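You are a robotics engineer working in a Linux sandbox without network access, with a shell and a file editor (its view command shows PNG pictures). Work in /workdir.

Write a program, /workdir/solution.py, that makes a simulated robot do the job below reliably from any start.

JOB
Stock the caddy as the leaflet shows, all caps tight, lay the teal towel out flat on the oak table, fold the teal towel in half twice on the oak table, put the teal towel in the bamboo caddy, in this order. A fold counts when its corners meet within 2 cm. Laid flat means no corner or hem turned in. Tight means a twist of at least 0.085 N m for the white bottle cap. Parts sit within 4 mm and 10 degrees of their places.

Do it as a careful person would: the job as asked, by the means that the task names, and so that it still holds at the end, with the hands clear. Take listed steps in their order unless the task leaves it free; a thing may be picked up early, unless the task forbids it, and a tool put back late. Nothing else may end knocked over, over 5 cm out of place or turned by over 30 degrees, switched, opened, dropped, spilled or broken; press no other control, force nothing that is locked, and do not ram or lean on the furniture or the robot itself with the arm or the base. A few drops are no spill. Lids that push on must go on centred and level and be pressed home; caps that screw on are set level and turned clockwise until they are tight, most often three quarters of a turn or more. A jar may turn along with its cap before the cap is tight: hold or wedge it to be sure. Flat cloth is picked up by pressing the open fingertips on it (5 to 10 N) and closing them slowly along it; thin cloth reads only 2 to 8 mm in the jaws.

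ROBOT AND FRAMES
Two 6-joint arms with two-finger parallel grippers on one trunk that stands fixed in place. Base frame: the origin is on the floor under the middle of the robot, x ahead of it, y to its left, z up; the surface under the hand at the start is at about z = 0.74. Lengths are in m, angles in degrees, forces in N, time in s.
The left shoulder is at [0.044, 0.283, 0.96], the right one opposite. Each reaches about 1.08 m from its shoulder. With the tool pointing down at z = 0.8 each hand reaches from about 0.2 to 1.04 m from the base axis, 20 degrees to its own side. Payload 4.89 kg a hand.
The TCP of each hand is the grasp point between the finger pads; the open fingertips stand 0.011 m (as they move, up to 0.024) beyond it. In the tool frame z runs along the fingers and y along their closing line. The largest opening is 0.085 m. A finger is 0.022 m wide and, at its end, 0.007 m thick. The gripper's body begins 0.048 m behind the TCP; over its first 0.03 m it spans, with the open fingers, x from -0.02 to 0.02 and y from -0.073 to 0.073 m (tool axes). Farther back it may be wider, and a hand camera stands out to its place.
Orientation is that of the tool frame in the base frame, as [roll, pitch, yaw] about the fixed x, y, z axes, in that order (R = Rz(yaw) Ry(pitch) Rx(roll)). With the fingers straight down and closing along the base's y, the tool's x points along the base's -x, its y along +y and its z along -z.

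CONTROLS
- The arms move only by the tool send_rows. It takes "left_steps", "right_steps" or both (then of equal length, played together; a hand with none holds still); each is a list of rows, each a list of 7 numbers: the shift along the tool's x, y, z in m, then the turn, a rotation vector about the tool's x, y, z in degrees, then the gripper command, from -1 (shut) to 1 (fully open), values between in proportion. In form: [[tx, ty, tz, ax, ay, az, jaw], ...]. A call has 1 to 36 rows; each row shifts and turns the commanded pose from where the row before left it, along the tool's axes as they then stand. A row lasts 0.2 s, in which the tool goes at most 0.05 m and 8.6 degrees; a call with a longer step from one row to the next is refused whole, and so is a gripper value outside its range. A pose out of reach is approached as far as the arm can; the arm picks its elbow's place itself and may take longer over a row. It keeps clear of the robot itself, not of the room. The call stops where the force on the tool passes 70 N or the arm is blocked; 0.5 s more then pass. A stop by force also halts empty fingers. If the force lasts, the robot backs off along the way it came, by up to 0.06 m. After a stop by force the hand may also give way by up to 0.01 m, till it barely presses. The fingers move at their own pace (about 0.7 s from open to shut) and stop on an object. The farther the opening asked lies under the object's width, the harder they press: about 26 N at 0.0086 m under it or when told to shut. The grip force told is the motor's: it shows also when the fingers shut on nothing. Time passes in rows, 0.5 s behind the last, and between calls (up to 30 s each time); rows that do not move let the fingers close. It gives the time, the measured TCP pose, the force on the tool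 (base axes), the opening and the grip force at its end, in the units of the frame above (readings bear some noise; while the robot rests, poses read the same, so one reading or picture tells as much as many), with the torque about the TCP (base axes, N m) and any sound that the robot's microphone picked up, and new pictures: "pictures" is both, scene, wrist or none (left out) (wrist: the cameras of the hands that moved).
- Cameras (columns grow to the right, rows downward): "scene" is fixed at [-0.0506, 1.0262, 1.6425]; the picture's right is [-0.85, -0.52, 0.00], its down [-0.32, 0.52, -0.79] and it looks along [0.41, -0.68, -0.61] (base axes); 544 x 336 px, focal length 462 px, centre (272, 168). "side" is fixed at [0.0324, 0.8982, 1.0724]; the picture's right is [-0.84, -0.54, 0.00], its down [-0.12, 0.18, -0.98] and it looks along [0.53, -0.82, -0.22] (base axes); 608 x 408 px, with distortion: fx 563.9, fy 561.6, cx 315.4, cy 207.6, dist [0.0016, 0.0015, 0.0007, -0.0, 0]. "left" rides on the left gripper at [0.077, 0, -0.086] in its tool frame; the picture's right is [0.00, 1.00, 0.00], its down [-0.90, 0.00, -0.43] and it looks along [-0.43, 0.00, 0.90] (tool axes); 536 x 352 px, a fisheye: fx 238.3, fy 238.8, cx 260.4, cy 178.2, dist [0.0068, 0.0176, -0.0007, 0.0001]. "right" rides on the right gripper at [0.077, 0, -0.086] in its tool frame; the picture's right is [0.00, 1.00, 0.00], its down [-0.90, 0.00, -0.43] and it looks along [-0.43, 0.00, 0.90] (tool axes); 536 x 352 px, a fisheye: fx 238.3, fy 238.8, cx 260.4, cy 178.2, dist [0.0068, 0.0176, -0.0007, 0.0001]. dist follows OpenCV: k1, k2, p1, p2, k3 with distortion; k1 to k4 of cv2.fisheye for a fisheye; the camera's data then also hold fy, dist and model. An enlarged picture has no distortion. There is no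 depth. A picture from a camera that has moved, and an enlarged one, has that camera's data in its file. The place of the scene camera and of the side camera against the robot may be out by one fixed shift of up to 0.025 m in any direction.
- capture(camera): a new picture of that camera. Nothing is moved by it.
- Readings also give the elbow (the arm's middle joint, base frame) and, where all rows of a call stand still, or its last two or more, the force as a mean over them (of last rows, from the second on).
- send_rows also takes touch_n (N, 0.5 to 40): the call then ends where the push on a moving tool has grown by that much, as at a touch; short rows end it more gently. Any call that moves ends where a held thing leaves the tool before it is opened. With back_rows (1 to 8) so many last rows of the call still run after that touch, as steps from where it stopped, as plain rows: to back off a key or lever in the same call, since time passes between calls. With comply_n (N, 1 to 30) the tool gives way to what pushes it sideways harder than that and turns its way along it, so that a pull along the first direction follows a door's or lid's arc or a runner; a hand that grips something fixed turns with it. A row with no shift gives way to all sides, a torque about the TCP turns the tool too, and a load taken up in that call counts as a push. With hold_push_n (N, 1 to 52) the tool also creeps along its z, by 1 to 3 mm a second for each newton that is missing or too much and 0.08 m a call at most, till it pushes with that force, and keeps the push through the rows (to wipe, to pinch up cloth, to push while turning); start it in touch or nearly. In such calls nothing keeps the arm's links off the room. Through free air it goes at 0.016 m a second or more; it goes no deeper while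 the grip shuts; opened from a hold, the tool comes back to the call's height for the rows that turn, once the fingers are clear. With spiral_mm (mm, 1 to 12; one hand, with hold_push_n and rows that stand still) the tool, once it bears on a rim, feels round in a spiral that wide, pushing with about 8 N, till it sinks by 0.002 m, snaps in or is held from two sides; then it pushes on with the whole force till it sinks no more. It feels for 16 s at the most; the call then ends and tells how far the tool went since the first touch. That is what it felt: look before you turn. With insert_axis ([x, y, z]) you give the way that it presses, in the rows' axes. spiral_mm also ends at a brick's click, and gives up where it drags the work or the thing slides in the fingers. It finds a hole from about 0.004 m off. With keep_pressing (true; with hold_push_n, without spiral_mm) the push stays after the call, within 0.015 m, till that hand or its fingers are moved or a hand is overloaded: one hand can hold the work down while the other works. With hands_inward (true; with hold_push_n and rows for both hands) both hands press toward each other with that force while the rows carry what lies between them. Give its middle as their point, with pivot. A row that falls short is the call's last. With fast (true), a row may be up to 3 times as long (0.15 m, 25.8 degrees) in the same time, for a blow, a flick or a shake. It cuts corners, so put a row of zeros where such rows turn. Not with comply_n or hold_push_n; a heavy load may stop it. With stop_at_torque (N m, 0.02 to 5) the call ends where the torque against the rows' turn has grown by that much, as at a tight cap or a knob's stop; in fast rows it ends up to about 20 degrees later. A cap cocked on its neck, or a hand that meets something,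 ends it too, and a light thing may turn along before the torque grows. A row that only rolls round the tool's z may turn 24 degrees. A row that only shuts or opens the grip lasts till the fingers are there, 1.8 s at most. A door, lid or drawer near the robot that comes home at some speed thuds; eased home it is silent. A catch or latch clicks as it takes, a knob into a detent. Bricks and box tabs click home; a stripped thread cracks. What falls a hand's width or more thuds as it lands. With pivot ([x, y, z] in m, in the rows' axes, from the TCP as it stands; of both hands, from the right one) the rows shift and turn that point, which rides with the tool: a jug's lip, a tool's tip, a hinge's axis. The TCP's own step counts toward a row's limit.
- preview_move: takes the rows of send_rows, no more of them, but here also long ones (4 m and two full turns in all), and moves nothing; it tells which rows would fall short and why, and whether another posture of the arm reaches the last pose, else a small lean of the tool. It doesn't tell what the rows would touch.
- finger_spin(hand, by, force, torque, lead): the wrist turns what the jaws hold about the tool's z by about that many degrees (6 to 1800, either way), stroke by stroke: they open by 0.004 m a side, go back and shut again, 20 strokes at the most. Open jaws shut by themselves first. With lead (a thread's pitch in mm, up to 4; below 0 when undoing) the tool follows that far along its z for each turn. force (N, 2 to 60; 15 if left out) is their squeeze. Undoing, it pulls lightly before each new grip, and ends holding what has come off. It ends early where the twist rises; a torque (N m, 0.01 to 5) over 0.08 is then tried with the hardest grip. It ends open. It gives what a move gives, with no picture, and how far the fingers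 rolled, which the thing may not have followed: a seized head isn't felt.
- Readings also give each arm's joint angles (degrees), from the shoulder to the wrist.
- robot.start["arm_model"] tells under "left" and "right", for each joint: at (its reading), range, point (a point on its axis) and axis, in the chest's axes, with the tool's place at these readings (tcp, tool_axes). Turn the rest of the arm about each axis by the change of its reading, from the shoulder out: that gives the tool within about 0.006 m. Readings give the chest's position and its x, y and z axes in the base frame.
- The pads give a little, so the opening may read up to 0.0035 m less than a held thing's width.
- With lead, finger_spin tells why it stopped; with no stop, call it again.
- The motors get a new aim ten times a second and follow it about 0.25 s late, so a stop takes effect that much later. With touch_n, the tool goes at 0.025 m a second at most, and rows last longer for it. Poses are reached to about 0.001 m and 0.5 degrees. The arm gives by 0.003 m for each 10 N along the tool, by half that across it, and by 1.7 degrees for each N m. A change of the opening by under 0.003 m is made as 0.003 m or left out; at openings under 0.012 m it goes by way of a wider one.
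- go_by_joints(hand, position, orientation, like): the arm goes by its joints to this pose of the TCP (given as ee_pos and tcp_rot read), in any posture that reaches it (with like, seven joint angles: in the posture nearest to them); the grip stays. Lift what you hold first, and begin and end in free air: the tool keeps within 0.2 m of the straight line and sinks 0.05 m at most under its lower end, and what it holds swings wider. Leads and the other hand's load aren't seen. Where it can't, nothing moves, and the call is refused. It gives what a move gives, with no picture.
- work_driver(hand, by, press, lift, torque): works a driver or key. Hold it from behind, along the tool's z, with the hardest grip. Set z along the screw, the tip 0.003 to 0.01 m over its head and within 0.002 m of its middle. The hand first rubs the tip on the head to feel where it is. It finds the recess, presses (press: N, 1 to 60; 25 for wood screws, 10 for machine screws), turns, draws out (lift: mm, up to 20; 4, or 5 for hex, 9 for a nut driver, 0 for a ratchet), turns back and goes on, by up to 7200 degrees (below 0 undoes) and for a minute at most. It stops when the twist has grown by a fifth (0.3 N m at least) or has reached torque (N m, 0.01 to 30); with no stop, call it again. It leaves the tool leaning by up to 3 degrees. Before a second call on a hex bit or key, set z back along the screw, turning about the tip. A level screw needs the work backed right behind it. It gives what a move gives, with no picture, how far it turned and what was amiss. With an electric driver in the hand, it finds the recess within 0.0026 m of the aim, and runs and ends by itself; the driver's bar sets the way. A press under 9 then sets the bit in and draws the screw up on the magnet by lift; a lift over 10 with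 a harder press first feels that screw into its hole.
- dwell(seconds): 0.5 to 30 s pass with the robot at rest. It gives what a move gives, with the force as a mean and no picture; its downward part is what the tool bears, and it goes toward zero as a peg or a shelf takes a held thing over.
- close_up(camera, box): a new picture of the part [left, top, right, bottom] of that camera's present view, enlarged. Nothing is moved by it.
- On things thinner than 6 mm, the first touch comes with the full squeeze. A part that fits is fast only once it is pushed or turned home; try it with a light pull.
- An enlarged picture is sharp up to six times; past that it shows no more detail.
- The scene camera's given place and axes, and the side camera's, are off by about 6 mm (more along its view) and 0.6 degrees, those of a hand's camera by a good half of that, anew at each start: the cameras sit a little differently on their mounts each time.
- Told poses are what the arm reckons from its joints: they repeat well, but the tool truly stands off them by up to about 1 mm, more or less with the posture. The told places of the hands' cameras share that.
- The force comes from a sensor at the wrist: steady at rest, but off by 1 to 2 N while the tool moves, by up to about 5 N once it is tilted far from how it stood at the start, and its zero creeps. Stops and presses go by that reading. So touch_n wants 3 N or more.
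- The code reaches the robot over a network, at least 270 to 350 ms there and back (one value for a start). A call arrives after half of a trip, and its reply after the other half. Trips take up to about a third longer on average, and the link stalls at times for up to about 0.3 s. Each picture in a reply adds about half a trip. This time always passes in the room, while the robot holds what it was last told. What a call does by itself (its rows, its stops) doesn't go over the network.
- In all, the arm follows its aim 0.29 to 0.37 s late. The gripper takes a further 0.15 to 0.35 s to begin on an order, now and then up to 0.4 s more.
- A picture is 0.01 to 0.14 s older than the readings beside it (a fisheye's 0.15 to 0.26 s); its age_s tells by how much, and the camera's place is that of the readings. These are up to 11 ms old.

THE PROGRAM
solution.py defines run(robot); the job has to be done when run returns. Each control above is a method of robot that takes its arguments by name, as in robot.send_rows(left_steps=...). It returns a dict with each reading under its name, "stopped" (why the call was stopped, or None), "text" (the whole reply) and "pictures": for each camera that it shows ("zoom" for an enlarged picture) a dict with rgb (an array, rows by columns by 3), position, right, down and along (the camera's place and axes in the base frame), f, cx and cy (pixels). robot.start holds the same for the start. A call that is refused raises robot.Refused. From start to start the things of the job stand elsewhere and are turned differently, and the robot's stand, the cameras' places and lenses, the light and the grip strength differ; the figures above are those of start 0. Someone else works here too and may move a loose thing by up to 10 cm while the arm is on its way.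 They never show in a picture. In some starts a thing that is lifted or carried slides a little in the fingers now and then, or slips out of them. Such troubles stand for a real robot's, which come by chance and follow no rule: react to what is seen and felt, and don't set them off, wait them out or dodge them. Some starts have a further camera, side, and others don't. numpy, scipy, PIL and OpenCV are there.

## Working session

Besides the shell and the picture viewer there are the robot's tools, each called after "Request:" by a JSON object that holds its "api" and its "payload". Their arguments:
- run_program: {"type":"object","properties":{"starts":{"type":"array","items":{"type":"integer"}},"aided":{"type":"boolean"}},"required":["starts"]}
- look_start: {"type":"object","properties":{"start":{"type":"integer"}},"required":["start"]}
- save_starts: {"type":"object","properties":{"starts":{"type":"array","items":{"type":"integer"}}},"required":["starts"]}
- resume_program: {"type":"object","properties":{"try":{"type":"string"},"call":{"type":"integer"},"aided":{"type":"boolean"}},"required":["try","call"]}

Start 0 reads:
t: 0.0
left_ee_pos: [0.5094, 0.2338, 1.0586]
left_tcp_rot: [179.9, 0.0, 180.0]
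left_ft_force: [0.0, 0.0, 0.0]
left_wrist_torque: [0.0, 0.0, 0.0]
left_grip_width: 0.0851
left_gripper_force: 0.0
left_joint angles: [6.6, -2.0, 0.0, 104.4, 102.3, 90.1, 6.5]
left_elbow: [0.0439, 0.415, 1.3849]
right_ee_pos: [0.5479, -0.2382, 1.0467]
right_tcp_rot: [-179.9, 0.0, 179.9]
right_ft_force: [0.0, 0.0, 0.0]
right_wrist_torque: [0.0, 0.0, 0.0]
right_grip_width: 0.0851
right_gripper_force: 0.0
right_joint angles: [5.6, 3.1, 0.0, 101.0, 104.1, 90.1, 5.6]
right_elbow: [0.082, -0.4108, 1.3841]
chest position: [-0.0, -0.0, 0.9601]
chest axes: [[1.0, 0.0, 0.0], [0.0, 1.0, 0.0], [0.0, 0.0, 1.0]]
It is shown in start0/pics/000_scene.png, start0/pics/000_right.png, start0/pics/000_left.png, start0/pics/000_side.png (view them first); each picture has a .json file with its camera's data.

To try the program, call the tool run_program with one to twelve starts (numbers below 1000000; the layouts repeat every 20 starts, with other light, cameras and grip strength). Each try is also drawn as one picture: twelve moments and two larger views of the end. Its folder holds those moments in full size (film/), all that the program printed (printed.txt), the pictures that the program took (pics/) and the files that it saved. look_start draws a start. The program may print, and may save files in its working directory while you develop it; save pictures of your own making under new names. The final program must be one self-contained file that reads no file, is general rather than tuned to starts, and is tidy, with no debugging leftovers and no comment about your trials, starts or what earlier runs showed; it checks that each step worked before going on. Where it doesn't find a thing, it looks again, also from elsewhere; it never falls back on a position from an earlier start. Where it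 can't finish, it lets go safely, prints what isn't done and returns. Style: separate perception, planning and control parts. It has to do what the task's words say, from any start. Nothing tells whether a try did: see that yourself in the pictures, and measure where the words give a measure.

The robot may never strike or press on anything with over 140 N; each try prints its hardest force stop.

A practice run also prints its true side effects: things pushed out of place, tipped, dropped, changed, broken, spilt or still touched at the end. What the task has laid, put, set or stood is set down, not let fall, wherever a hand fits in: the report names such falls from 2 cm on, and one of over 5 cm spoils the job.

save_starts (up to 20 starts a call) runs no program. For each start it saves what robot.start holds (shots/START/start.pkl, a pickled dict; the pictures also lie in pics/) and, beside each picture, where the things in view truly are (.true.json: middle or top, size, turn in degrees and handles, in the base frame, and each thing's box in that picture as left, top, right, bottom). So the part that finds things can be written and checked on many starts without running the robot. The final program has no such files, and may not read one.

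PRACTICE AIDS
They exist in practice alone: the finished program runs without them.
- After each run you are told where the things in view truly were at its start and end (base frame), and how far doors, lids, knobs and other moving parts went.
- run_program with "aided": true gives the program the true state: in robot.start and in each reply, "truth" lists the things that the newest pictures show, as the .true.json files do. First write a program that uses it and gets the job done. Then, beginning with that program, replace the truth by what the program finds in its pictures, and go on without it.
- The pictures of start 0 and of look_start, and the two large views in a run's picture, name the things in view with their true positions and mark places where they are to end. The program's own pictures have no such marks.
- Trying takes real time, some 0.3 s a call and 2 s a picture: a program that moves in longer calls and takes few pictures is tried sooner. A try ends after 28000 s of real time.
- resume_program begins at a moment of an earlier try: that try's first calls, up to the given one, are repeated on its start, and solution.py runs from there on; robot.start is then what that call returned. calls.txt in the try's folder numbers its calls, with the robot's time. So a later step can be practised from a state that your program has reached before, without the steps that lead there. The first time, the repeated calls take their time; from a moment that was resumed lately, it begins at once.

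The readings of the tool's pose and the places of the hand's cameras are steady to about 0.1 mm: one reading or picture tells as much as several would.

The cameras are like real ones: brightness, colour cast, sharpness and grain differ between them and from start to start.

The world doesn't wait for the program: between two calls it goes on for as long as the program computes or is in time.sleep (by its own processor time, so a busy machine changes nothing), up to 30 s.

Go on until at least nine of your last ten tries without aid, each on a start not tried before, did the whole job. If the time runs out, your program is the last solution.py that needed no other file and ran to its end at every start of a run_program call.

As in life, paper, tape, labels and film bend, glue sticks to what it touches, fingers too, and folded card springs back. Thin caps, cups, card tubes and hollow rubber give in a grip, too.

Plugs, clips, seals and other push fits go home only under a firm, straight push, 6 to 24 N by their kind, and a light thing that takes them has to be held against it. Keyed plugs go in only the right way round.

```bash
cd /workdir; ls -laR . | head -50; cat start0/pics/*.json; nproc; free -g; python3 -V; pip list 2>/dev/null
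```

```text
.:
total 16
drwxr-xr-x  4 agent agent 4096 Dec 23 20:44 .
drwxr-xr-x 22 root  root  4096 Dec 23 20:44 ..
drwxr-xr-x  2 agent agent 4096 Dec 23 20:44 pics
drwxr-xr-x  3 agent agent 4096 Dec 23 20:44 start0

./pics:
total 8
drwxr-xr-x 2 agent agent 4096 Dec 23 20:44 .
drwxr-xr-x 4 agent agent 4096 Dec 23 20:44 ..

./start0:
total 12
drwxr-xr-x 3 agent agent 4096 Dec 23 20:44 .
drwxr-xr-x 4 agent agent 4096 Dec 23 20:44 ..
drwxr-xr-x 2 agent agent 4096 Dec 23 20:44 pics

./start0/pics:
total 1284
drwxr-xr-x 2 agent agent   4096 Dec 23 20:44 .
drwxr-xr-x 3 agent agent   4096 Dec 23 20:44 ..
-rw-r--r-- 1 agent agent    272 Jan  1  1970 000_left.json
-rw-r--r-- 1 agent agent 273861 Jan  1  1970 000_left.png
-rw-r--r-- 1 agent agent    273 Jan  1  1970 000_right.json
-rw-r--r-- 1 agent agent 316077 Jan  1  1970 000_right.png
-rw-r--r-- 1 agent agent    200 Jan  1  1970 000_scene.json
-rw-r--r-- 1 agent agent 282853 Jan  1  1970 000_scene.png
-rw-r--r-- 1 agent agent    272 Jan  1  1970 000_side.json
-rw-r--r-- 1 agent agent 405812 Jan  1  1970 000_side.png
{"position": [0.4315, 0.2319, 1.1451], "right": [0.0025, 1.0, 0.0007], "down": [0.9025, -0.0026, 0.4306], "along": [0.4306, -0.0004, -0.9025], "f": 238.3, "cx": 260.4, "cy": 178.2, "fy": 238.8, "dist": [0.0068, 0.0176, -0.0007, 0.0001], "model": "fisheye", "age_s": 0.189}{"position": [0.4714, -0.2383, 1.1336], "right": [0.0029, 1.0, -0.0019], "down": [0.9021, -0.0018, 0.4315], "along": [0.4315, -0.003, -0.9021], "f": 238.3, "cx": 260.4, "cy": 178.2, "fy": 238.8, "dist": [0.0068, 0.0176, -0.0007, 0.0001], "model": "fisheye", "age_s": 0.193}{"position": [-0.0506, 1.0262, 1.6425], "right": [-0.8524, -0.5228, 0.0], "down": [-0.3182, 0.5187, -0.7935], "along": [0.4149, -0.6764, -0.6085], "f": 461.6, "cx": 272.0, "cy":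 168.0, "age_s": 0.044}{"position": [0.0324, 0.8982, 1.0724], "right": [-0.8427, -0.5384, 0.0], "down": [-0.1173, 0.1837, -0.976], "along": [0.5254, -0.8225, -0.218], "f": 563.9, "cx": 315.4, "cy": 207.6, "fy": 561.6, "dist": [0.0016, 0.0015, 0.0007, -0.0, 0], "model": "radial", "age_s": 0.041}2
               total        used        free      shared  buff/cache   available
Mem:               3           0           3           0           0           3
Swap:              0           0           0
Python 3.13.15
```

View /workdir/start0/pics/000_scene.png

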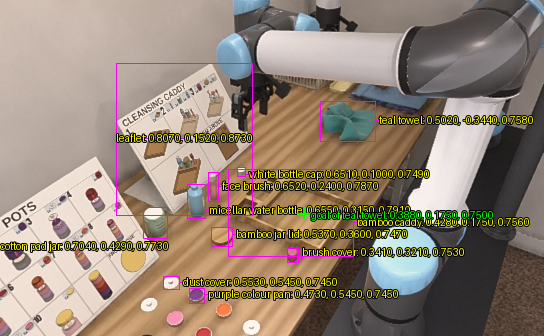

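View /workdir/start0/pics/000_right.png

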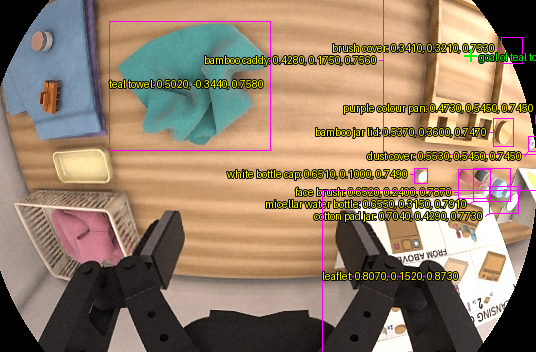

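View /workdir/start0/pics/000_left.png

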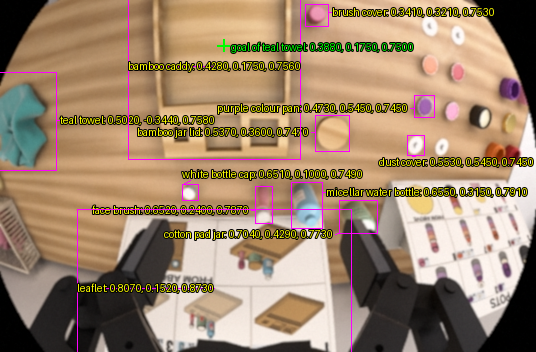

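View /workdir/start0/pics/000_side.png

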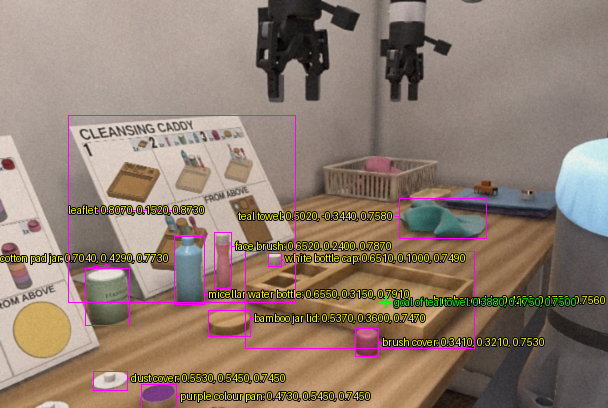

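Request:
{"api": "save_starts", "payload": {"starts": [0,1,2,3,4,5,6,7,8,9,10,11,12,13,14,15,16,17,18,19]}}

```text
shots/0: start.pkl, pics/000_scene.true.json, pics/000_right.true.json, pics/000_left.true.json, pics/000_side.true.json
shots/1: start.pkl, pics/000_scene.true.json, pics/000_right.true.json, pics/000_left.true.json, pics/000_side.true.json
shots/2: start.pkl, pics/000_scene.true.json, pics/000_right.true.json, pics/000_left.true.json, pics/000_side.true.json
shots/3: start.pkl, pics/000_scene.true.json, pics/000_right.true.json, pics/000_left.true.json, pics/000_side.true.json
shots/4: start.pkl, pics/000_scene.true.json, pics/000_right.true.json, pics/000_left.true.json, pics/000_side.true.json
shots/5: start.pkl, pics/000_scene.true.json, pics/000_right.true.json, pics/000_left.true.json, pics/000_side.true.json
shots/6: start.pkl, pics/000_scene.true.json, pics/000_right.true.json, pics/000_left.true.json, pics/000_side.true.json
shots/7: start.pkl, pics/000_scene.true.json, pics/000_right.true.json, pics/000_left.true.json, pics/000_side.true.json
shots/8: start.pkl, pics/000_scene.true.json, pics/000_right.true.json, pics/000_left.true.json, pics/000_side.true.json
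shots/9: start.pkl, pics/000_scene.true.json, pics/000_right.true.json, pics/000_left.true.json, pics/000_side.true.json
shots/10: start.pkl, pics/000_scene.true.json, pics/000_right.true.json, pics/000_left.true.json, pics/000_side.true.json
shots/11: start.pkl, pics/000_scene.true.json, pics/000_right.true.json, pics/000_left.true.json, pics/000_side.true.json
shots/12: start.pkl, pics/000_scene.true.json, pics/000_right.true.json, pics/000_left.true.json, pics/000_side.true.json
shots/13: start.pkl, pics/000_scene.true.json, pics/000_right.true.json, pics/000_left.true.json, pics/000_side.true.json
shots/14: start.pkl, pics/000_scene.true.json, pics/000_right.true.json, pics/000_left.true.json, pics/000_side.true.json
shots/15: start.pkl, pics/000_scene.true.json, pics/000_right.true.json, pics/000_left.true.json, pics/000_side.true.json
shots/16: start.pkl, pics/000_scene.true.json, pics/000_right.true.json, pics/000_left.true.json, pics/000_side.true.json
shots/17: start.pkl, pics/000_scene.true.json, pics/000_right.true.json, pics/000_left.true.json, pics/000_side.true.json
shots/18: start.pkl, pics/000_scene.true.json, pics/000_right.true.json, pics/000_left.true.json, pics/000_side.true.json
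shots/19: start.pkl, pics/000_scene.true.json, pics/000_right.true.json, pics/000_left.true.json, pics/000_side.true.json
```

```bash
cd /workdir; ls; ls shots shots/0 shots/0/*; python3 -c "
import cv2, scipy, numpy, PIL; print(cv2.__version__, scipy.__version__, numpy.__version__, PIL.__version__)
import importlib
for m in ['matplotlib','skimage','sklearn','torch','numba','mujoco']:
    try: importlib.import_module(m); print(m,'ok')
    except Exception as e: print(m,'no')
"; which gcc g++ cc
```

```text
pics
shots
start0
shots/0/start.pkl

shots:
0
1
10
11
12
13
14
15
16
17
18
19
2
3
4
5
6
7
8
9

shots/0:
pics
start.pkl

shots/0/pics:
000_left.json
000_left.png
000_left.true.json
000_right.json
000_right.png
000_right.true.json
000_scene.json
000_scene.png
000_scene.true.json
000_side.json
000_side.png
000_side.true.json
4.12.0 1.16.1 2.3.5 12.3.0
matplotlib no
skimage no
sklearn no
torch no
numba no
mujoco okwhich: no gcc in (/usr/local/sbin:/usr/local/bin:/usr/sbin:/usr/bin:/sbin:/bin)
which: no g++ in (/usr/local/sbin:/usr/local/bin:/usr/sbin:/usr/bin:/sbin:/bin)
which: no cc in (/usr/local/sbin:/usr/local/bin:/usr/sbin:/usr/bin:/sbin:/bin)
```

```bash
cd /workdir; cat shots/0/pics/000_scene.true.json; echo; python3 -c "
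import pickle
s=pickle.load(open('shots/0/start.pkl','rb'))
for k,v in s.items():
    if k!='pictures': print(k, ':', v)
for k,v in s['pictures'].items(): print(k, {a:b for a,b in v.items() if a!='rgb'})
"
```

```text
{"time_s": 0.0, "things": [{"name": "micellar water bottle", "centre": [0.655, 0.315, 0.791], "size": [0.042, 0.042, 0.102], "yaw": -21.0, "tilt": 0, "foot_top_z": [0.74, 0.842], "box": [187, 184, 205, 218]}, {"name": "cotton pad jar", "centre": [0.704, 0.429, 0.773], "size": [0.056, 0.056, 0.066], "yaw": -92.0, "tilt": 0, "foot_top_z": [0.74, 0.806], "box": [143, 207, 167, 238]}, {"name": "face brush", "centre": [0.652, 0.24, 0.787], "size": [0.026, 0.026, 0.094], "yaw": -131.0, "tilt": 0, "foot_top_z": [0.74, 0.834], "box": [208, 172, 218, 201]}, {"name": "white bottle cap", "centre": [0.651, 0.1, 0.749], "size": [0.025, 0.025, 0.018], "yaw": -39.0, "tilt": 0, "foot_top_z": [0.74, 0.758], "box": [237, 167, 245, 176]}, {"name": "bamboo jar lid", "centre": [0.537, 0.36, 0.747], "size": [0.058, 0.058, 0.014], "yaw": -105.0, "tilt": 0, "foot_top_z": [0.74, 0.754], "box": [211, 227, 232, 246]}, {"name": "brush cover", "centre": [0.341, 0.321, 0.753], "size": [0.028, 0.027, 0.027], "yaw": -180.0, "tilt": 0, "foot_top_z": [0.74, 0.767], "box": [287, 248, 298, 262]}, {"name": "teal towel", "centre": [0.502, -0.344, 0.758], "corners": [[0.393, -0.291, 0.746], [0.441, -0.49, 0.743], [0.593, -0.339, 0.743], [0.457, -0.224, 0.752]], "top_z": 0.798, "own_corners": [[0.534, -0.282, 0.743], [0.533, -0.4, 0.743], [0.441, -0.49, 0.743], [0.466, -0.247, 0.743]], "lies_open": 0.4, "box": [320, 101, 375, 141]}, {"name": "oak table", "top": [0.588, 0.03, 0.74], "size": [1.81, 0.68], "yaw": -90.0}, {"name": "bamboo caddy", "top": [0.388, 0.175, 0.75], "size": [0.194, 0.194],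 "yaw": -90.0}, {"name": "bamboo caddy", "centre": [0.428, 0.175, 0.756], "size": [0.21, 0.29, 0.032], "yaw": -90.0, "tilt": 0, "foot_top_z": [0.74, 0.772], "box": [228, 169, 353, 256]}, {"name": "leaflet", "centre": [0.807, 0.152, 0.873], "size": [0.42, 0.193, 0.265], "yaw": -89.0, "tilt": 0, "foot_top_z": [0.74, 1.005], "box": [116, 63, 252, 215]}, {"name": "purple colour pan", "centre": [0.473, 0.545, 0.745], "size": [0.036, 0.036, 0.011], "yaw": -90.0, "tilt": 0, "foot_top_z": [0.74, 0.751], "box": [189, 288, 204, 303]}, {"name": "dust cover", "centre": [0.553, 0.545, 0.745], "size": [0.037, 0.037, 0.01], "yaw": -90.0, "tilt": 0, "foot_top_z": [0.74, 0.75], "box": [163, 276, 179, 289]}]}
stopped : None
text : t: 0.0
left_ee_pos: [0.5094, 0.2338, 1.0586]
left_tcp_rot: [179.9, 0.0, 180.0]
left_ft_force: [0.0, 0.0, 0.0]
left_wrist_torque: [0.0, 0.0, 0.0]
left_grip_width: 0.0851
left_gripper_force: 0.0
left_joint angles: [6.6, -2.0, 0.0, 104.4, 102.3, 90.1, 6.5]
left_elbow: [0.0439, 0.415, 1.3849]
right_ee_pos: [0.5479, -0.2382, 1.0467]
right_tcp_rot: [-179.9, 0.0, 179.9]
right_ft_force: [0.0, 0.0, 0.0]
right_wrist_torque: [0.0, 0.0, 0.0]
right_grip_width: 0.0851
right_gripper_force: 0.0
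right_joint angles: [5.6, 3.1, 0.0, 101.0, 104.1, 90.1, 5.6]
right_elbow: [0.082, -0.4108, 1.3841]
chest position: [-0.0, -0.0, 0.9601]
chest axes: [[1.0, 0.0, 0.0], [0.0, 1.0, 0.0], [0.0, 0.0, 1.0]]
t : 0.0
left_ee_pos : [0.5094, 0.2338, 1.0586]
left_tcp_rot : [179.9, 0.0, 180.0]
left_ft_force : [0.0, 0.0, 0.0]
left_wrist_torque : [0.0, 0.0, 0.0]
left_grip_width : 0.0851
left_gripper_force : 0.0
left_joint angles : [6.6, -2.0, 0.0, 104.4, 102.3, 90.1, 6.5]
left_elbow : [0.0439, 0.415, 1.3849]
right_ee_pos : [0.5479, -0.2382, 1.0467]
right_tcp_rot : [-179.9, 0.0, 179.9]
right_ft_force : [0.0, 0.0, 0.0]
right_wrist_torque : [0.0, 0.0, 0.0]
right_grip_width : 0.0851
right_gripper_force : 0.0
right_joint angles : [5.6, 3.1, 0.0, 101.0, 104.1, 90.1, 5.6]
right_elbow : [0.082, -0.4108, 1.3841]
chest position : [-0.0, -0.0, 0.9601]
chest axes : [[1.0, 0.0, 0.0], [0.0, 1.0, 0.0], [0.0, 0.0, 1.0]]
arm_model : {'left': {'at': [6.56, -2.0, 0.0, 104.36, 102.31, 90.05, 6.51], 'range': [[-170.0, 170.0], [-95.0, 112.0], [0.0, 0.0], [2.0, 164.0], [-66.0, 273.0], [-170.0, 170.0], [-175.0, 175.0]], 'point': [[0.06, 0.42, 0.0], [0.0443, 0.2829, 0.0], [0.0443, 0.2829, 0.0], [0.0445, 0.4147, 0.4247], [0.4249, 0.371, 0.3408], [0.4104, 0.2449, 0.3408], [0.5097, 0.2335, 0.2407]], 'axis': [[0.0, 0.0, -1.0], [0.1142, 0.9935, 0.0], [0.0, 0.0, 0.0], [0.1142, 0.9935, 0.0], [-0.1142, -0.9935, 0.0], [0.9935, -0.1142, -0.0009], [0.0008, -0.001, 1.0]], 'slides': [False, False, False, False, False, False, False], 'tcp': [0.5095, 0.2337, 0.0987], 'tool_axes': [[-1.0, 0.0008, 0.0008], [0.0008, 1.0, 0.001], [-0.0008, 0.001, -1.0]]}, 'right': {'at': [5.57, 3.12, 0.0, 101.0, 104.13, 90.1, 5.64], 'range': [[-170.0, 170.0], [-95.0, 112.0], [0.0, 0.0], [2.0, 164.0], [-66.0, 273.0], [-170.0, 170.0], [-175.0, 175.0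]], 'point': [[0.06, -0.42, 0.0], [0.0466, -0.2827, 0.0], [0.0466, -0.2827, 0.0], [0.0824, -0.4108, 0.4244], [0.4607, -0.3739, 0.3287], [0.4484, -0.2475, 0.3287], [0.5479, -0.2379, 0.2288]], 'axis': [[0.0, 0.0, 1.0], [-0.0971, 0.9953, 0.0], [0.0, 0.0, 0.0], [-0.0971, 0.9953, 0.0], [0.0971, -0.9953, 0.0], [-0.9953, -0.0971, -0.0002], [0.0004, -0.0017, -1.0]], 'slides': [False, False, False, False, False, False, False], 'tcp': [0.548, -0.2382, 0.0867], 'tool_axes': [[-1.0, 0.0013, -0.0004], [0.0013, 1.0, -0.0017], [0.0004, -0.0017, -1.0]]}}
scene {'position': array([-0.0506,  1.0262,  1.6425]), 'right': array([-0.8524, -0.5228,  0.    ]), 'down': array([-0.3182,  0.5187, -0.7935]), 'along': array([ 0.4149, -0.6764, -0.6085]), 'f': 461.6, 'cx': 272.0, 'cy': 168.0, 'age_s': 0.044}
right {'position': array([ 0.4714, -0.2383,  1.1336]), 'right': array([ 0.0029,  1.    , -0.0019]), 'down': array([ 0.9021, -0.0018,  0.4315]), 'along': array([ 0.4315, -0.003 , -0.9021]), 'f': 238.3, 'cx': 260.4, 'cy': 178.2, 'fy': 238.8, 'dist': array([ 0.0068,  0.0176, -0.0007,  0.0001]), 'model': 'fisheye', 'age_s': 0.193}
left {'position': array([0.4315, 0.2319, 1.1451]), 'right': array([2.5e-03, 1.0e+00, 7.0e-04]), 'down': array([ 0.9025, -0.0026,  0.4306]), 'along': array([ 4.306e-01, -4.000e-04, -9.025e-01]), 'f': 238.3, 'cx': 260.4, 'cy': 178.2, 'fy': 238.8, 'dist': array([ 0.0068,  0.0176, -0.0007,  0.0001]), 'model': 'fisheye', 'age_s': 0.189}
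side {'position': array([0.0324, 0.8982, 1.0724]), 'right': array([-0.8427, -0.5384,  0.    ]), 'down': array([-0.1173,  0.1837, -0.976 ]), 'along': array([ 0.5254, -0.8225, -0.218 ]), 'f': 563.9, 'cx': 315.4, 'cy': 207.6, 'fy': 561.6, 'dist': array([ 0.0016,  0.0015,  0.0007, -0.    ,  0.    ]), 'model': 'radial', 'age_s': 0.041}
```

```bash
cd /workdir; mkdir -p v; cat > mont.py <<'E'
import cv2, numpy as np, sys
def mont(files, cols, out, scale=1.0, labels=None):
    ims=[cv2.imread(f) if isinstance(f,str) else f for f in files]
    ims=[cv2.resize(i,None,fx=scale,fy=scale,interpolation=cv2.INTER_AREA if scale<1 else cv2.INTER_CUBIC) if i is not None else np.zeros((10,10,3),np.uint8) for i in ims]
    h=max(i.shape[0] for i in ims); w=max(i.shape[1] for i in ims)
    rows=(len(ims)+cols-1)//cols
    M=np.zeros((rows*h,cols*w,3),np.uint8)
    for k,i in enumerate(ims):
        r,c=divmod(k,cols); M[r*h:r*h+i.shape[0],c*w:c*w+i.shape[1]]=i
        if labels: cv2.putText(M,str(labels[k]),(c*w+4,r*h+16),0,0.5,(0,255,255),1)
    cv2.imwrite(out,M)
if __name__=='__main__':
    out=sys.argv[1]; cols=int(sys.argv[2]); sc=float(sys.argv[3]); f=sys.argv[4:]
    mont(f,cols,out,sc,[x.split('/')[-1][:-4] for x in f])
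E
python3 -c "
from mont import *
mont([f'shots/{i}/pics/000_scene.png' for i in range(12)],3,'v/a.png',1,list(range(12)))
mont([f'shots/{i}/pics/000_scene.png' for i in range(12,20)],3,'v/b.png',1,list(range(12,20)))
"
```

```text
(no output)
```

View /workdir/v/a.png

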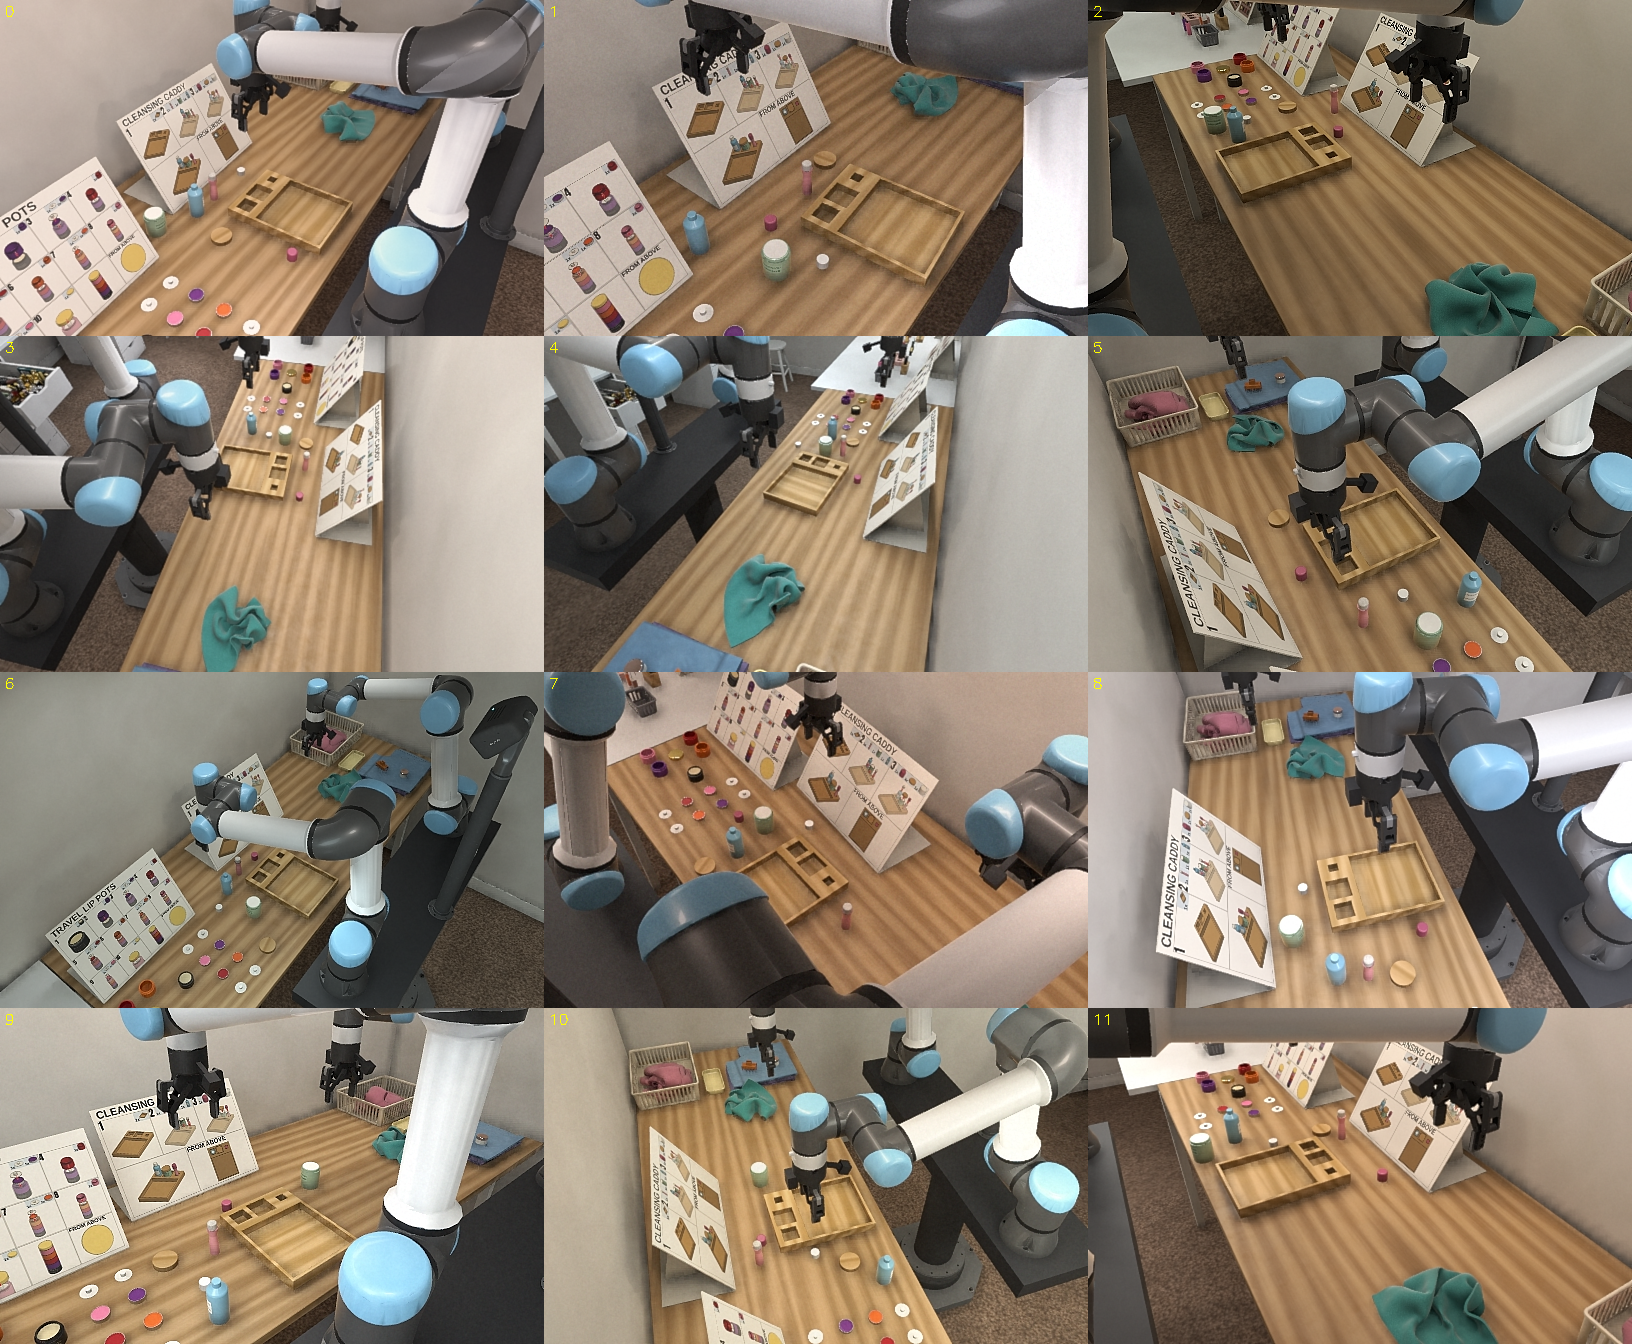

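```bash
cd /workdir; python3 -c "
from mont import *
mont([f'shots/{i}/pics/000_left.png' for i in range(12)],3,'v/a.png',1,list(range(12)))
mont([f'shots/{i}/pics/000_right.png' for i in range(12)],3,'v/b.png',1,list(range(12)))
"
cat > tr.py <<'E'
import json,glob,pickle
for i in range(20):
    T={}
    for f in glob.glob(f'shots/{i}/pics/*.true.json'):
        for t in json.load(open(f))['things']:
            T[t['name']+('_top' if 'top' in t else '')]=t
    s=pickle.load(open(f'shots/{i}/start.pkl','rb'))
    print('---',i,list(s['pictures']),s['left_ee_pos'],s['right_ee_pos'],s['chest position'])
    for k,t in T.items():
        if k in('teal towel',): print('  ',k,t['centre'],t['own_corners'],t['top_z'],t['lies_open'])
        elif k in ('purple colour pan','dust cover') : pass
        else: print('  ',k,t.get('centre',t.get('top')),t.get('size'),t.get('yaw'))
E
python3 tr.py | head -130
```

```text
--- 0 ['scene', 'right', 'left', 'side'] [0.5094, 0.2338, 1.0586] [0.5479, -0.2382, 1.0467] [-0.0, -0.0, 0.9601]
   micellar water bottle [0.655, 0.315, 0.791] [0.042, 0.042, 0.102] -21.0
   cotton pad jar [0.704, 0.429, 0.773] [0.056, 0.056, 0.066] -92.0
   face brush [0.652, 0.24, 0.787] [0.026, 0.026, 0.094] -131.0
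   white bottle cap [0.651, 0.1, 0.749] [0.025, 0.025, 0.018] -39.0
   bamboo jar lid [0.537, 0.36, 0.747] [0.058, 0.058, 0.014] -105.0
   brush cover [0.341, 0.321, 0.753] [0.028, 0.027, 0.027] -180.0
   teal towel [0.502, -0.344, 0.758] [[0.534, -0.282, 0.743], [0.533, -0.4, 0.743], [0.441, -0.49, 0.743], [0.466, -0.247, 0.743]] 0.798 0.4
   oak table_top [0.588, 0.03, 0.74] [1.81, 0.68] -90.0
   bamboo caddy_top [0.388, 0.175, 0.75] [0.194, 0.194] -90.0
   bamboo caddy [0.428, 0.175, 0.756] [0.21, 0.29, 0.032] -90.0
   leaflet [0.807, 0.152, 0.873] [0.42, 0.193, 0.265] -89.0
--- 1 ['scene', 'right', 'left', 'side'] [0.6659, 0.2704, 1.089] [0.6939, -0.3676, 0.9844] [-0.0, -0.0001, 0.9599]
   micellar water bottle [0.674, 0.394, 0.791] [0.042, 0.042, 0.102] 44.0
   cotton pad jar [0.508, 0.339, 0.773] [0.056, 0.056, 0.066] -162.0
   face brush [0.599, 0.128, 0.787] [0.026, 0.026, 0.094] 10.0
   white bottle cap [0.445, 0.274, 0.749] [0.025, 0.025, 0.018] 81.0
   bamboo jar lid [0.63, 0.015, 0.747] [0.058, 0.058, 0.014] -172.0
   brush cover [0.594, 0.261, 0.753] [0.028, 0.027, 0.027] -71.0
   teal towel [0.587, -0.405, 0.758] [[0.606, -0.329, 0.743], [0.616, -0.456, 0.743], [0.547, -0.552, 0.77], [0.553, -0.312, 0.743]] 0.794 0.37
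   oak table_top [0.588, -0.02, 0.74] [1.81, 0.68] -90.0
   bamboo caddy_top [0.367, 0.104, 0.75] [0.194, 0.194] -86.0
   leaflet [0.812, 0.083, 0.873] [0.42, 0.193, 0.265] -90.0
   yellow dish [0.623, -0.67, 0.751] [0.16, 0.075, 0.022] -90.0
   pink shorts [0.802, -0.709, 0.776] None None
   hair claw [0.468, -0.68, 0.792] [0.06, 0.028, 0.04] -20.0
   laundry basket [0.808, -0.73, 0.782] [0.33, 0.25, 0.085] -90.0
   bamboo caddy [0.407, 0.106, 0.756] [0.21, 0.29, 0.032] -86.0
--- 2 ['scene', 'right', 'left', 'side'] [0.5401, 0.2979, 1.0409] [0.6311, -0.2036, 1.0361] [-0.0002, 0.0001, 0.9602]
   micellar water bottle [0.416, 0.35, 0.791] [0.042, 0.042, 0.102] 89.0
   cotton pad jar [0.379, 0.436, 0.773] [0.056, 0.056, 0.066] -20.0
   face brush [0.724, 0.352, 0.787] [0.026, 0.026, 0.094] -5.0
   white bottle cap [0.47, 0.431, 0.749] [0.025, 0.025, 0.018] 93.0
   bamboo jar lid [0.606, 0.446, 0.747] [0.058, 0.058, 0.014] 156.0
   brush cover [0.667, 0.223, 0.753] [0.028, 0.027, 0.027] -99.0
   teal towel [0.608, -0.428, 0.761] [[0.632, -0.336, 0.743], [0.667, -0.448, 0.743], [0.651, -0.488, 0.754], [0.537, -0.365, 0.743]] 0.799 0.34
   oak table_top [0.638, 0.03, 0.74] [1.81, 0.68] -90.0
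   bamboo caddy_top [0.438, 0.175, 0.75] [0.194, 0.194] -90.0
   bamboo caddy [0.478, 0.175, 0.756] [0.21, 0.29, 0.032] -90.0
   orange colour pan [0.443, 0.545, 0.745] [0.036, 0.036, 0.011] -90.0
   leaflet [0.864, 0.184, 0.873] [0.42, 0.193, 0.265] -90.0
   pink colour pan [0.523, 0.62, 0.745] [0.036, 0.036, 0.011] -90.0
--- 3 ['scene', 'right', 'left', 'side'] [0.5231, 0.3501, 1.0845] [0.5426, -0.1401, 1.0914] [-0.0001, -0.0001, 0.9599]
   micellar water bottle [0.475, 0.453, 0.791] [0.042, 0.042, 0.102] 126.0
   cotton pad jar [0.624, 0.426, 0.773] [0.056, 0.056, 0.066] -106.0
   face brush [0.73, 0.29, 0.787] [0.026, 0.026, 0.094] -58.0
   white bottle cap [0.554, 0.438, 0.749] [0.025, 0.025, 0.018] 43.0
   bamboo jar lid [0.716, 0.421, 0.747] [0.058, 0.058, 0.014] -23.0
   brush cover [0.73, 0.145, 0.753] [0.028, 0.027, 0.027] -118.0
   teal towel [0.629, -0.336, 0.759] [[0.657, -0.256, 0.743], [0.651, -0.38, 0.743], [0.59, -0.483, 0.765], [0.593, -0.241, 0.743]] 0.8 0.36
   oak table_top [0.688, 0.08, 0.74] [1.81, 0.68] -90.0
   bamboo caddy_top [0.488, 0.225, 0.75] [0.194, 0.194] -90.0
   bamboo caddy [0.528, 0.225, 0.756] [0.21, 0.29, 0.032] -90.0
   orange colour pan [0.493, 0.595, 0.745] [0.036, 0.036, 0.011] -90.0
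--- 4 ['scene', 'right', 'left', 'side'] [0.6901, 0.3675, 1.0418] [0.5107, -0.2317, 1.061] [-0.0, -0.0, 0.9599]
   micellar water bottle [0.486, 0.394, 0.791] [0.042, 0.042, 0.102] 164.0
   cotton pad jar [0.496, 0.274, 0.773] [0.056, 0.056, 0.066] -118.0
   face brush [0.57, 0.281, 0.787] [0.026, 0.026, 0.094] 118.0
   white bottle cap [0.371, 0.276, 0.749] [0.025, 0.025, 0.018] 45.0
   bamboo jar lid [0.586, 0.38, 0.747] [0.058, 0.058, 0.014] -142.0
   brush cover [0.674, 0.131, 0.753] [0.028, 0.027, 0.027] -154.0
   teal towel [0.573, -0.402, 0.759] [[0.589, -0.326, 0.743], [0.619, -0.45, 0.743], [0.557, -0.569, 0.745], [0.522, -0.328, 0.743]] 0.801 0.4
   oak table_top [0.638, -0.02, 0.74] [1.81, 0.68] -90.0
   bamboo caddy_top [0.5, 0.017, 0.75] [0.194, 0.194] -6.0
   leaflet [0.844, 0.08, 0.873] [0.42, 0.193, 0.265] -86.0
   pink colour pan [0.523, 0.57, 0.745] [0.036, 0.036, 0.011] -90.0
   orange colour pan [0.443, 0.495, 0.745] [0.036, 0.036, 0.011] -90.0
--- 5 ['scene', 'right', 'left', 'side'] [0.6617, 0.2787, 1.0069] [0.6367, -0.3021, 1.0624] [-0.0, -0.0001, 0.96]
   micellar water bottle [0.377, 0.391, 0.791] [0.042, 0.042, 0.102] 171.0
   cotton pad jar [0.51, 0.424, 0.773] [0.056, 0.056, 0.066] -108.0
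   face brush [0.613, 0.33, 0.787] [0.026, 0.026, 0.094] -102.0
   white bottle cap [0.5, 0.315, 0.749] [0.025, 0.025, 0.018] 42.0
   bamboo jar lid [0.664, -0.048, 0.747] [0.058, 0.058, 0.014] -80.0
   brush cover [0.683, 0.15, 0.753] [0.028, 0.027, 0.027] -74.0
   teal towel [0.605, -0.447, 0.759] [[0.627, -0.362, 0.743], [0.642, -0.499, 0.743], [0.638, -0.561, 0.76], [0.57, -0.37, 0.743]] 0.795 0.32
   oak table_top [0.638, -0.02, 0.74] [1.81, 0.68] -90.0
   bamboo caddy_top [0.438, 0.125, 0.75] [0.194, 0.194] -90.0
   leaflet [0.866, 0.135, 0.873] [0.42, 0.193, 0.265] -88.0
   bamboo caddy [0.478, 0.125, 0.756] [0.21, 0.29, 0.032] -90.0
   orange colour pan [0.443, 0.495, 0.745] [0.036, 0.036, 0.011] -90.0
   pink colour pan [0.523, 0.57, 0.745] [0.036, 0.036, 0.011] -90.0
--- 6 ['scene', 'right', 'left', 'side'] [0.6105, 0.3698, 1.0382] [0.6456, -0.2824, 1.0115] [-0.0, 0.0001, 0.9602]
   micellar water bottle [0.606, 0.348, 0.791] [0.042, 0.042, 0.102] -39.0
   cotton pad jar [0.464, 0.365, 0.773] [0.056, 0.056, 0.066] 171.0
   face brush [0.625, 0.256, 0.787] [0.026, 0.026, 0.094] 60.0
   white bottle cap [0.576, 0.431, 0.749] [0.025, 0.025, 0.018] -61.0
   bamboo jar lid [0.339, 0.449, 0.747] [0.058, 0.058, 0.014] 106.0
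   brush cover [0.624, 0.157, 0.753] [0.028, 0.027, 0.027] -166.0
   teal towel [0.564, -0.401, 0.76] [[0.588, -0.311, 0.745], [0.612, -0.447, 0.743], [0.567, -0.538, 0.784], [0.474, -0.309, 0.743]] 0.799 0.39
   oak table_top [0.588, 0.03, 0.74] [1.81, 0.68] -90.0
   bamboo caddy_top [0.388, 0.175, 0.75] [0.194, 0.194] -90.0
   bamboo caddy [0.428, 0.175, 0.756] [0.21, 0.29, 0.032] -90.0
   leaflet [0.784, 0.086, 0.873] [0.42, 0.193, 0.265] -93.0
   orange colour pan [0.393, 0.545, 0.745] [0.036, 0.036, 0.011] -90.0
   pink colour pan [0.473, 0.62, 0.745] [0.036, 0.036, 0.011] -90.0
--- 7 ['scene', 'right', 'left', 'side'] [0.6662, 0.2598, 1.0243] [0.6113, -0.322, 1.092] [0.0001, -0.0001, 0.9599]
   micellar water bottle [0.408, 0.305, 0.791] [0.042, 0.042, 0.102] -96.0
   cotton pad jar [0.523, 0.337, 0.773] [0.056, 0.056, 0.066] 180.0
   face brush [0.493, -0.061, 0.787] [0.026, 0.026, 0.094] -169.0
   white bottle cap [0.627, 0.258, 0.749] [0.025, 0.025, 0.018] 180.0
   bamboo jar lid [0.311, 0.314, 0.747] [0.058, 0.058, 0.014] -150.0
   brush cover [0.482, 0.412, 0.753] [0.028, 0.027, 0.027] 77.0
   teal towel [0.58, -0.429, 0.758] [[0.595, -0.346, 0.743], [0.63, -0.472, 0.742], [0.569, -0.591, 0.758], [0.541, -0.359, 0.743]] 0.799 0.39
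   oak table_top [0.588, -0.02, 0.74] [1.81, 0.68] -90.0
   bamboo caddy_top [0.388, 0.125, 0.75] [0.194, 0.194] -90.0
   leaflet [0.78, 0.205, 0.873] [0.42, 0.193, 0.265] -95.0
   bamboo caddy [0.428, 0.125, 0.756] [0.21, 0.29, 0.032] -90.0
--- 8 ['scene', 'right', 'left', 'side'] [0.5162, 0.2189, 1.0752] [0.7173, -0.3478, 1.0218] [-0.0, -0.0, 0.9601]
   micellar water bottle [0.634, 0.338, 0.791] [0.042, 0.042, 0.102] 43.0
   cotton pad jar [0.716, 0.218, 0.773] [0.056, 0.056, 0.066] -112.0
   face brush [0.566, 0.354, 0.787] [0.026, 0.026, 0.094] 61.0
   white bottle cap [0.673, 0.088, 0.749] [0.025, 0.025, 0.018] 155.0
   bamboo jar lid [0.491, 0.371, 0.747] [0.058, 0.058, 0.014] -48.0
   brush cover [0.411, 0.281, 0.753] [0.028, 0.027, 0.027] 94.0
   teal towel [0.562, -0.438, 0.76] [[0.58, -0.358, 0.747], [0.605, -0.484, 0.743], [0.553, -0.584, 0.775], [0.467, -0.343, 0.743]] 0.802 0.4
   oak table_top [0.638, -0.02, 0.74] [1.81, 0.68] -90.0
   bamboo caddy_top [0.438, 0.125, 0.75] [0.194, 0.194] -90.0
   bamboo caddy [0.478, 0.125, 0.756] [0.21, 0.29, 0.032] -90.0
   yellow dish [0.673, -0.67, 0.751] [0.16, 0.075, 0.022] -90.0
   orange colour pan [0.443, 0.495, 0.745] [0.036, 0.036, 0.011] -90.0
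   leaflet [0.867, 0.12, 0.873] [0.42, 0.193, 0.265] -90.0
--- 9 ['scene', 'right', 'left', 'side'] [0.5617, 0.4233, 1.0561] [0.5596, -0.028, 0.9997] [-0.0002, 0.0, 0.9598]
   micellar water bottle [0.326, 0.535, 0.791] [0.042, 0.042, 0.102] 147.0
   cotton pad jar [0.565, 0.067, 0.773] [0.056, 0.056, 0.066] 163.0
   face brush [0.491, 0.446, 0.787] [0.026, 0.026, 0.094] 22.0
   white bottle cap [0.411, 0.519, 0.749] [0.025, 0.025, 0.018] 2.0
   bamboo jar lid [0.531, 0.554, 0.747] [0.058, 0.058, 0.014] 61.0
   brush cover [0.615, 0.331, 0.753] [0.028, 0.027, 0.027] -70.0
   teal towel [0.531, -0.326, 0.76] [[0.543, -0.241, 0.743], [0.578, -0.367, 0.742], [0.569, -0.405, 0.782], [0.444, -0.23, 0.743]] 0.802 0.34
   oak table_top [0.588, 0.13, 0.74] [1.81, 0.68] -90.0Exception ignored on flushing sys.stdout:
BrokenPipeError: [Errno 32] Broken pipe
```

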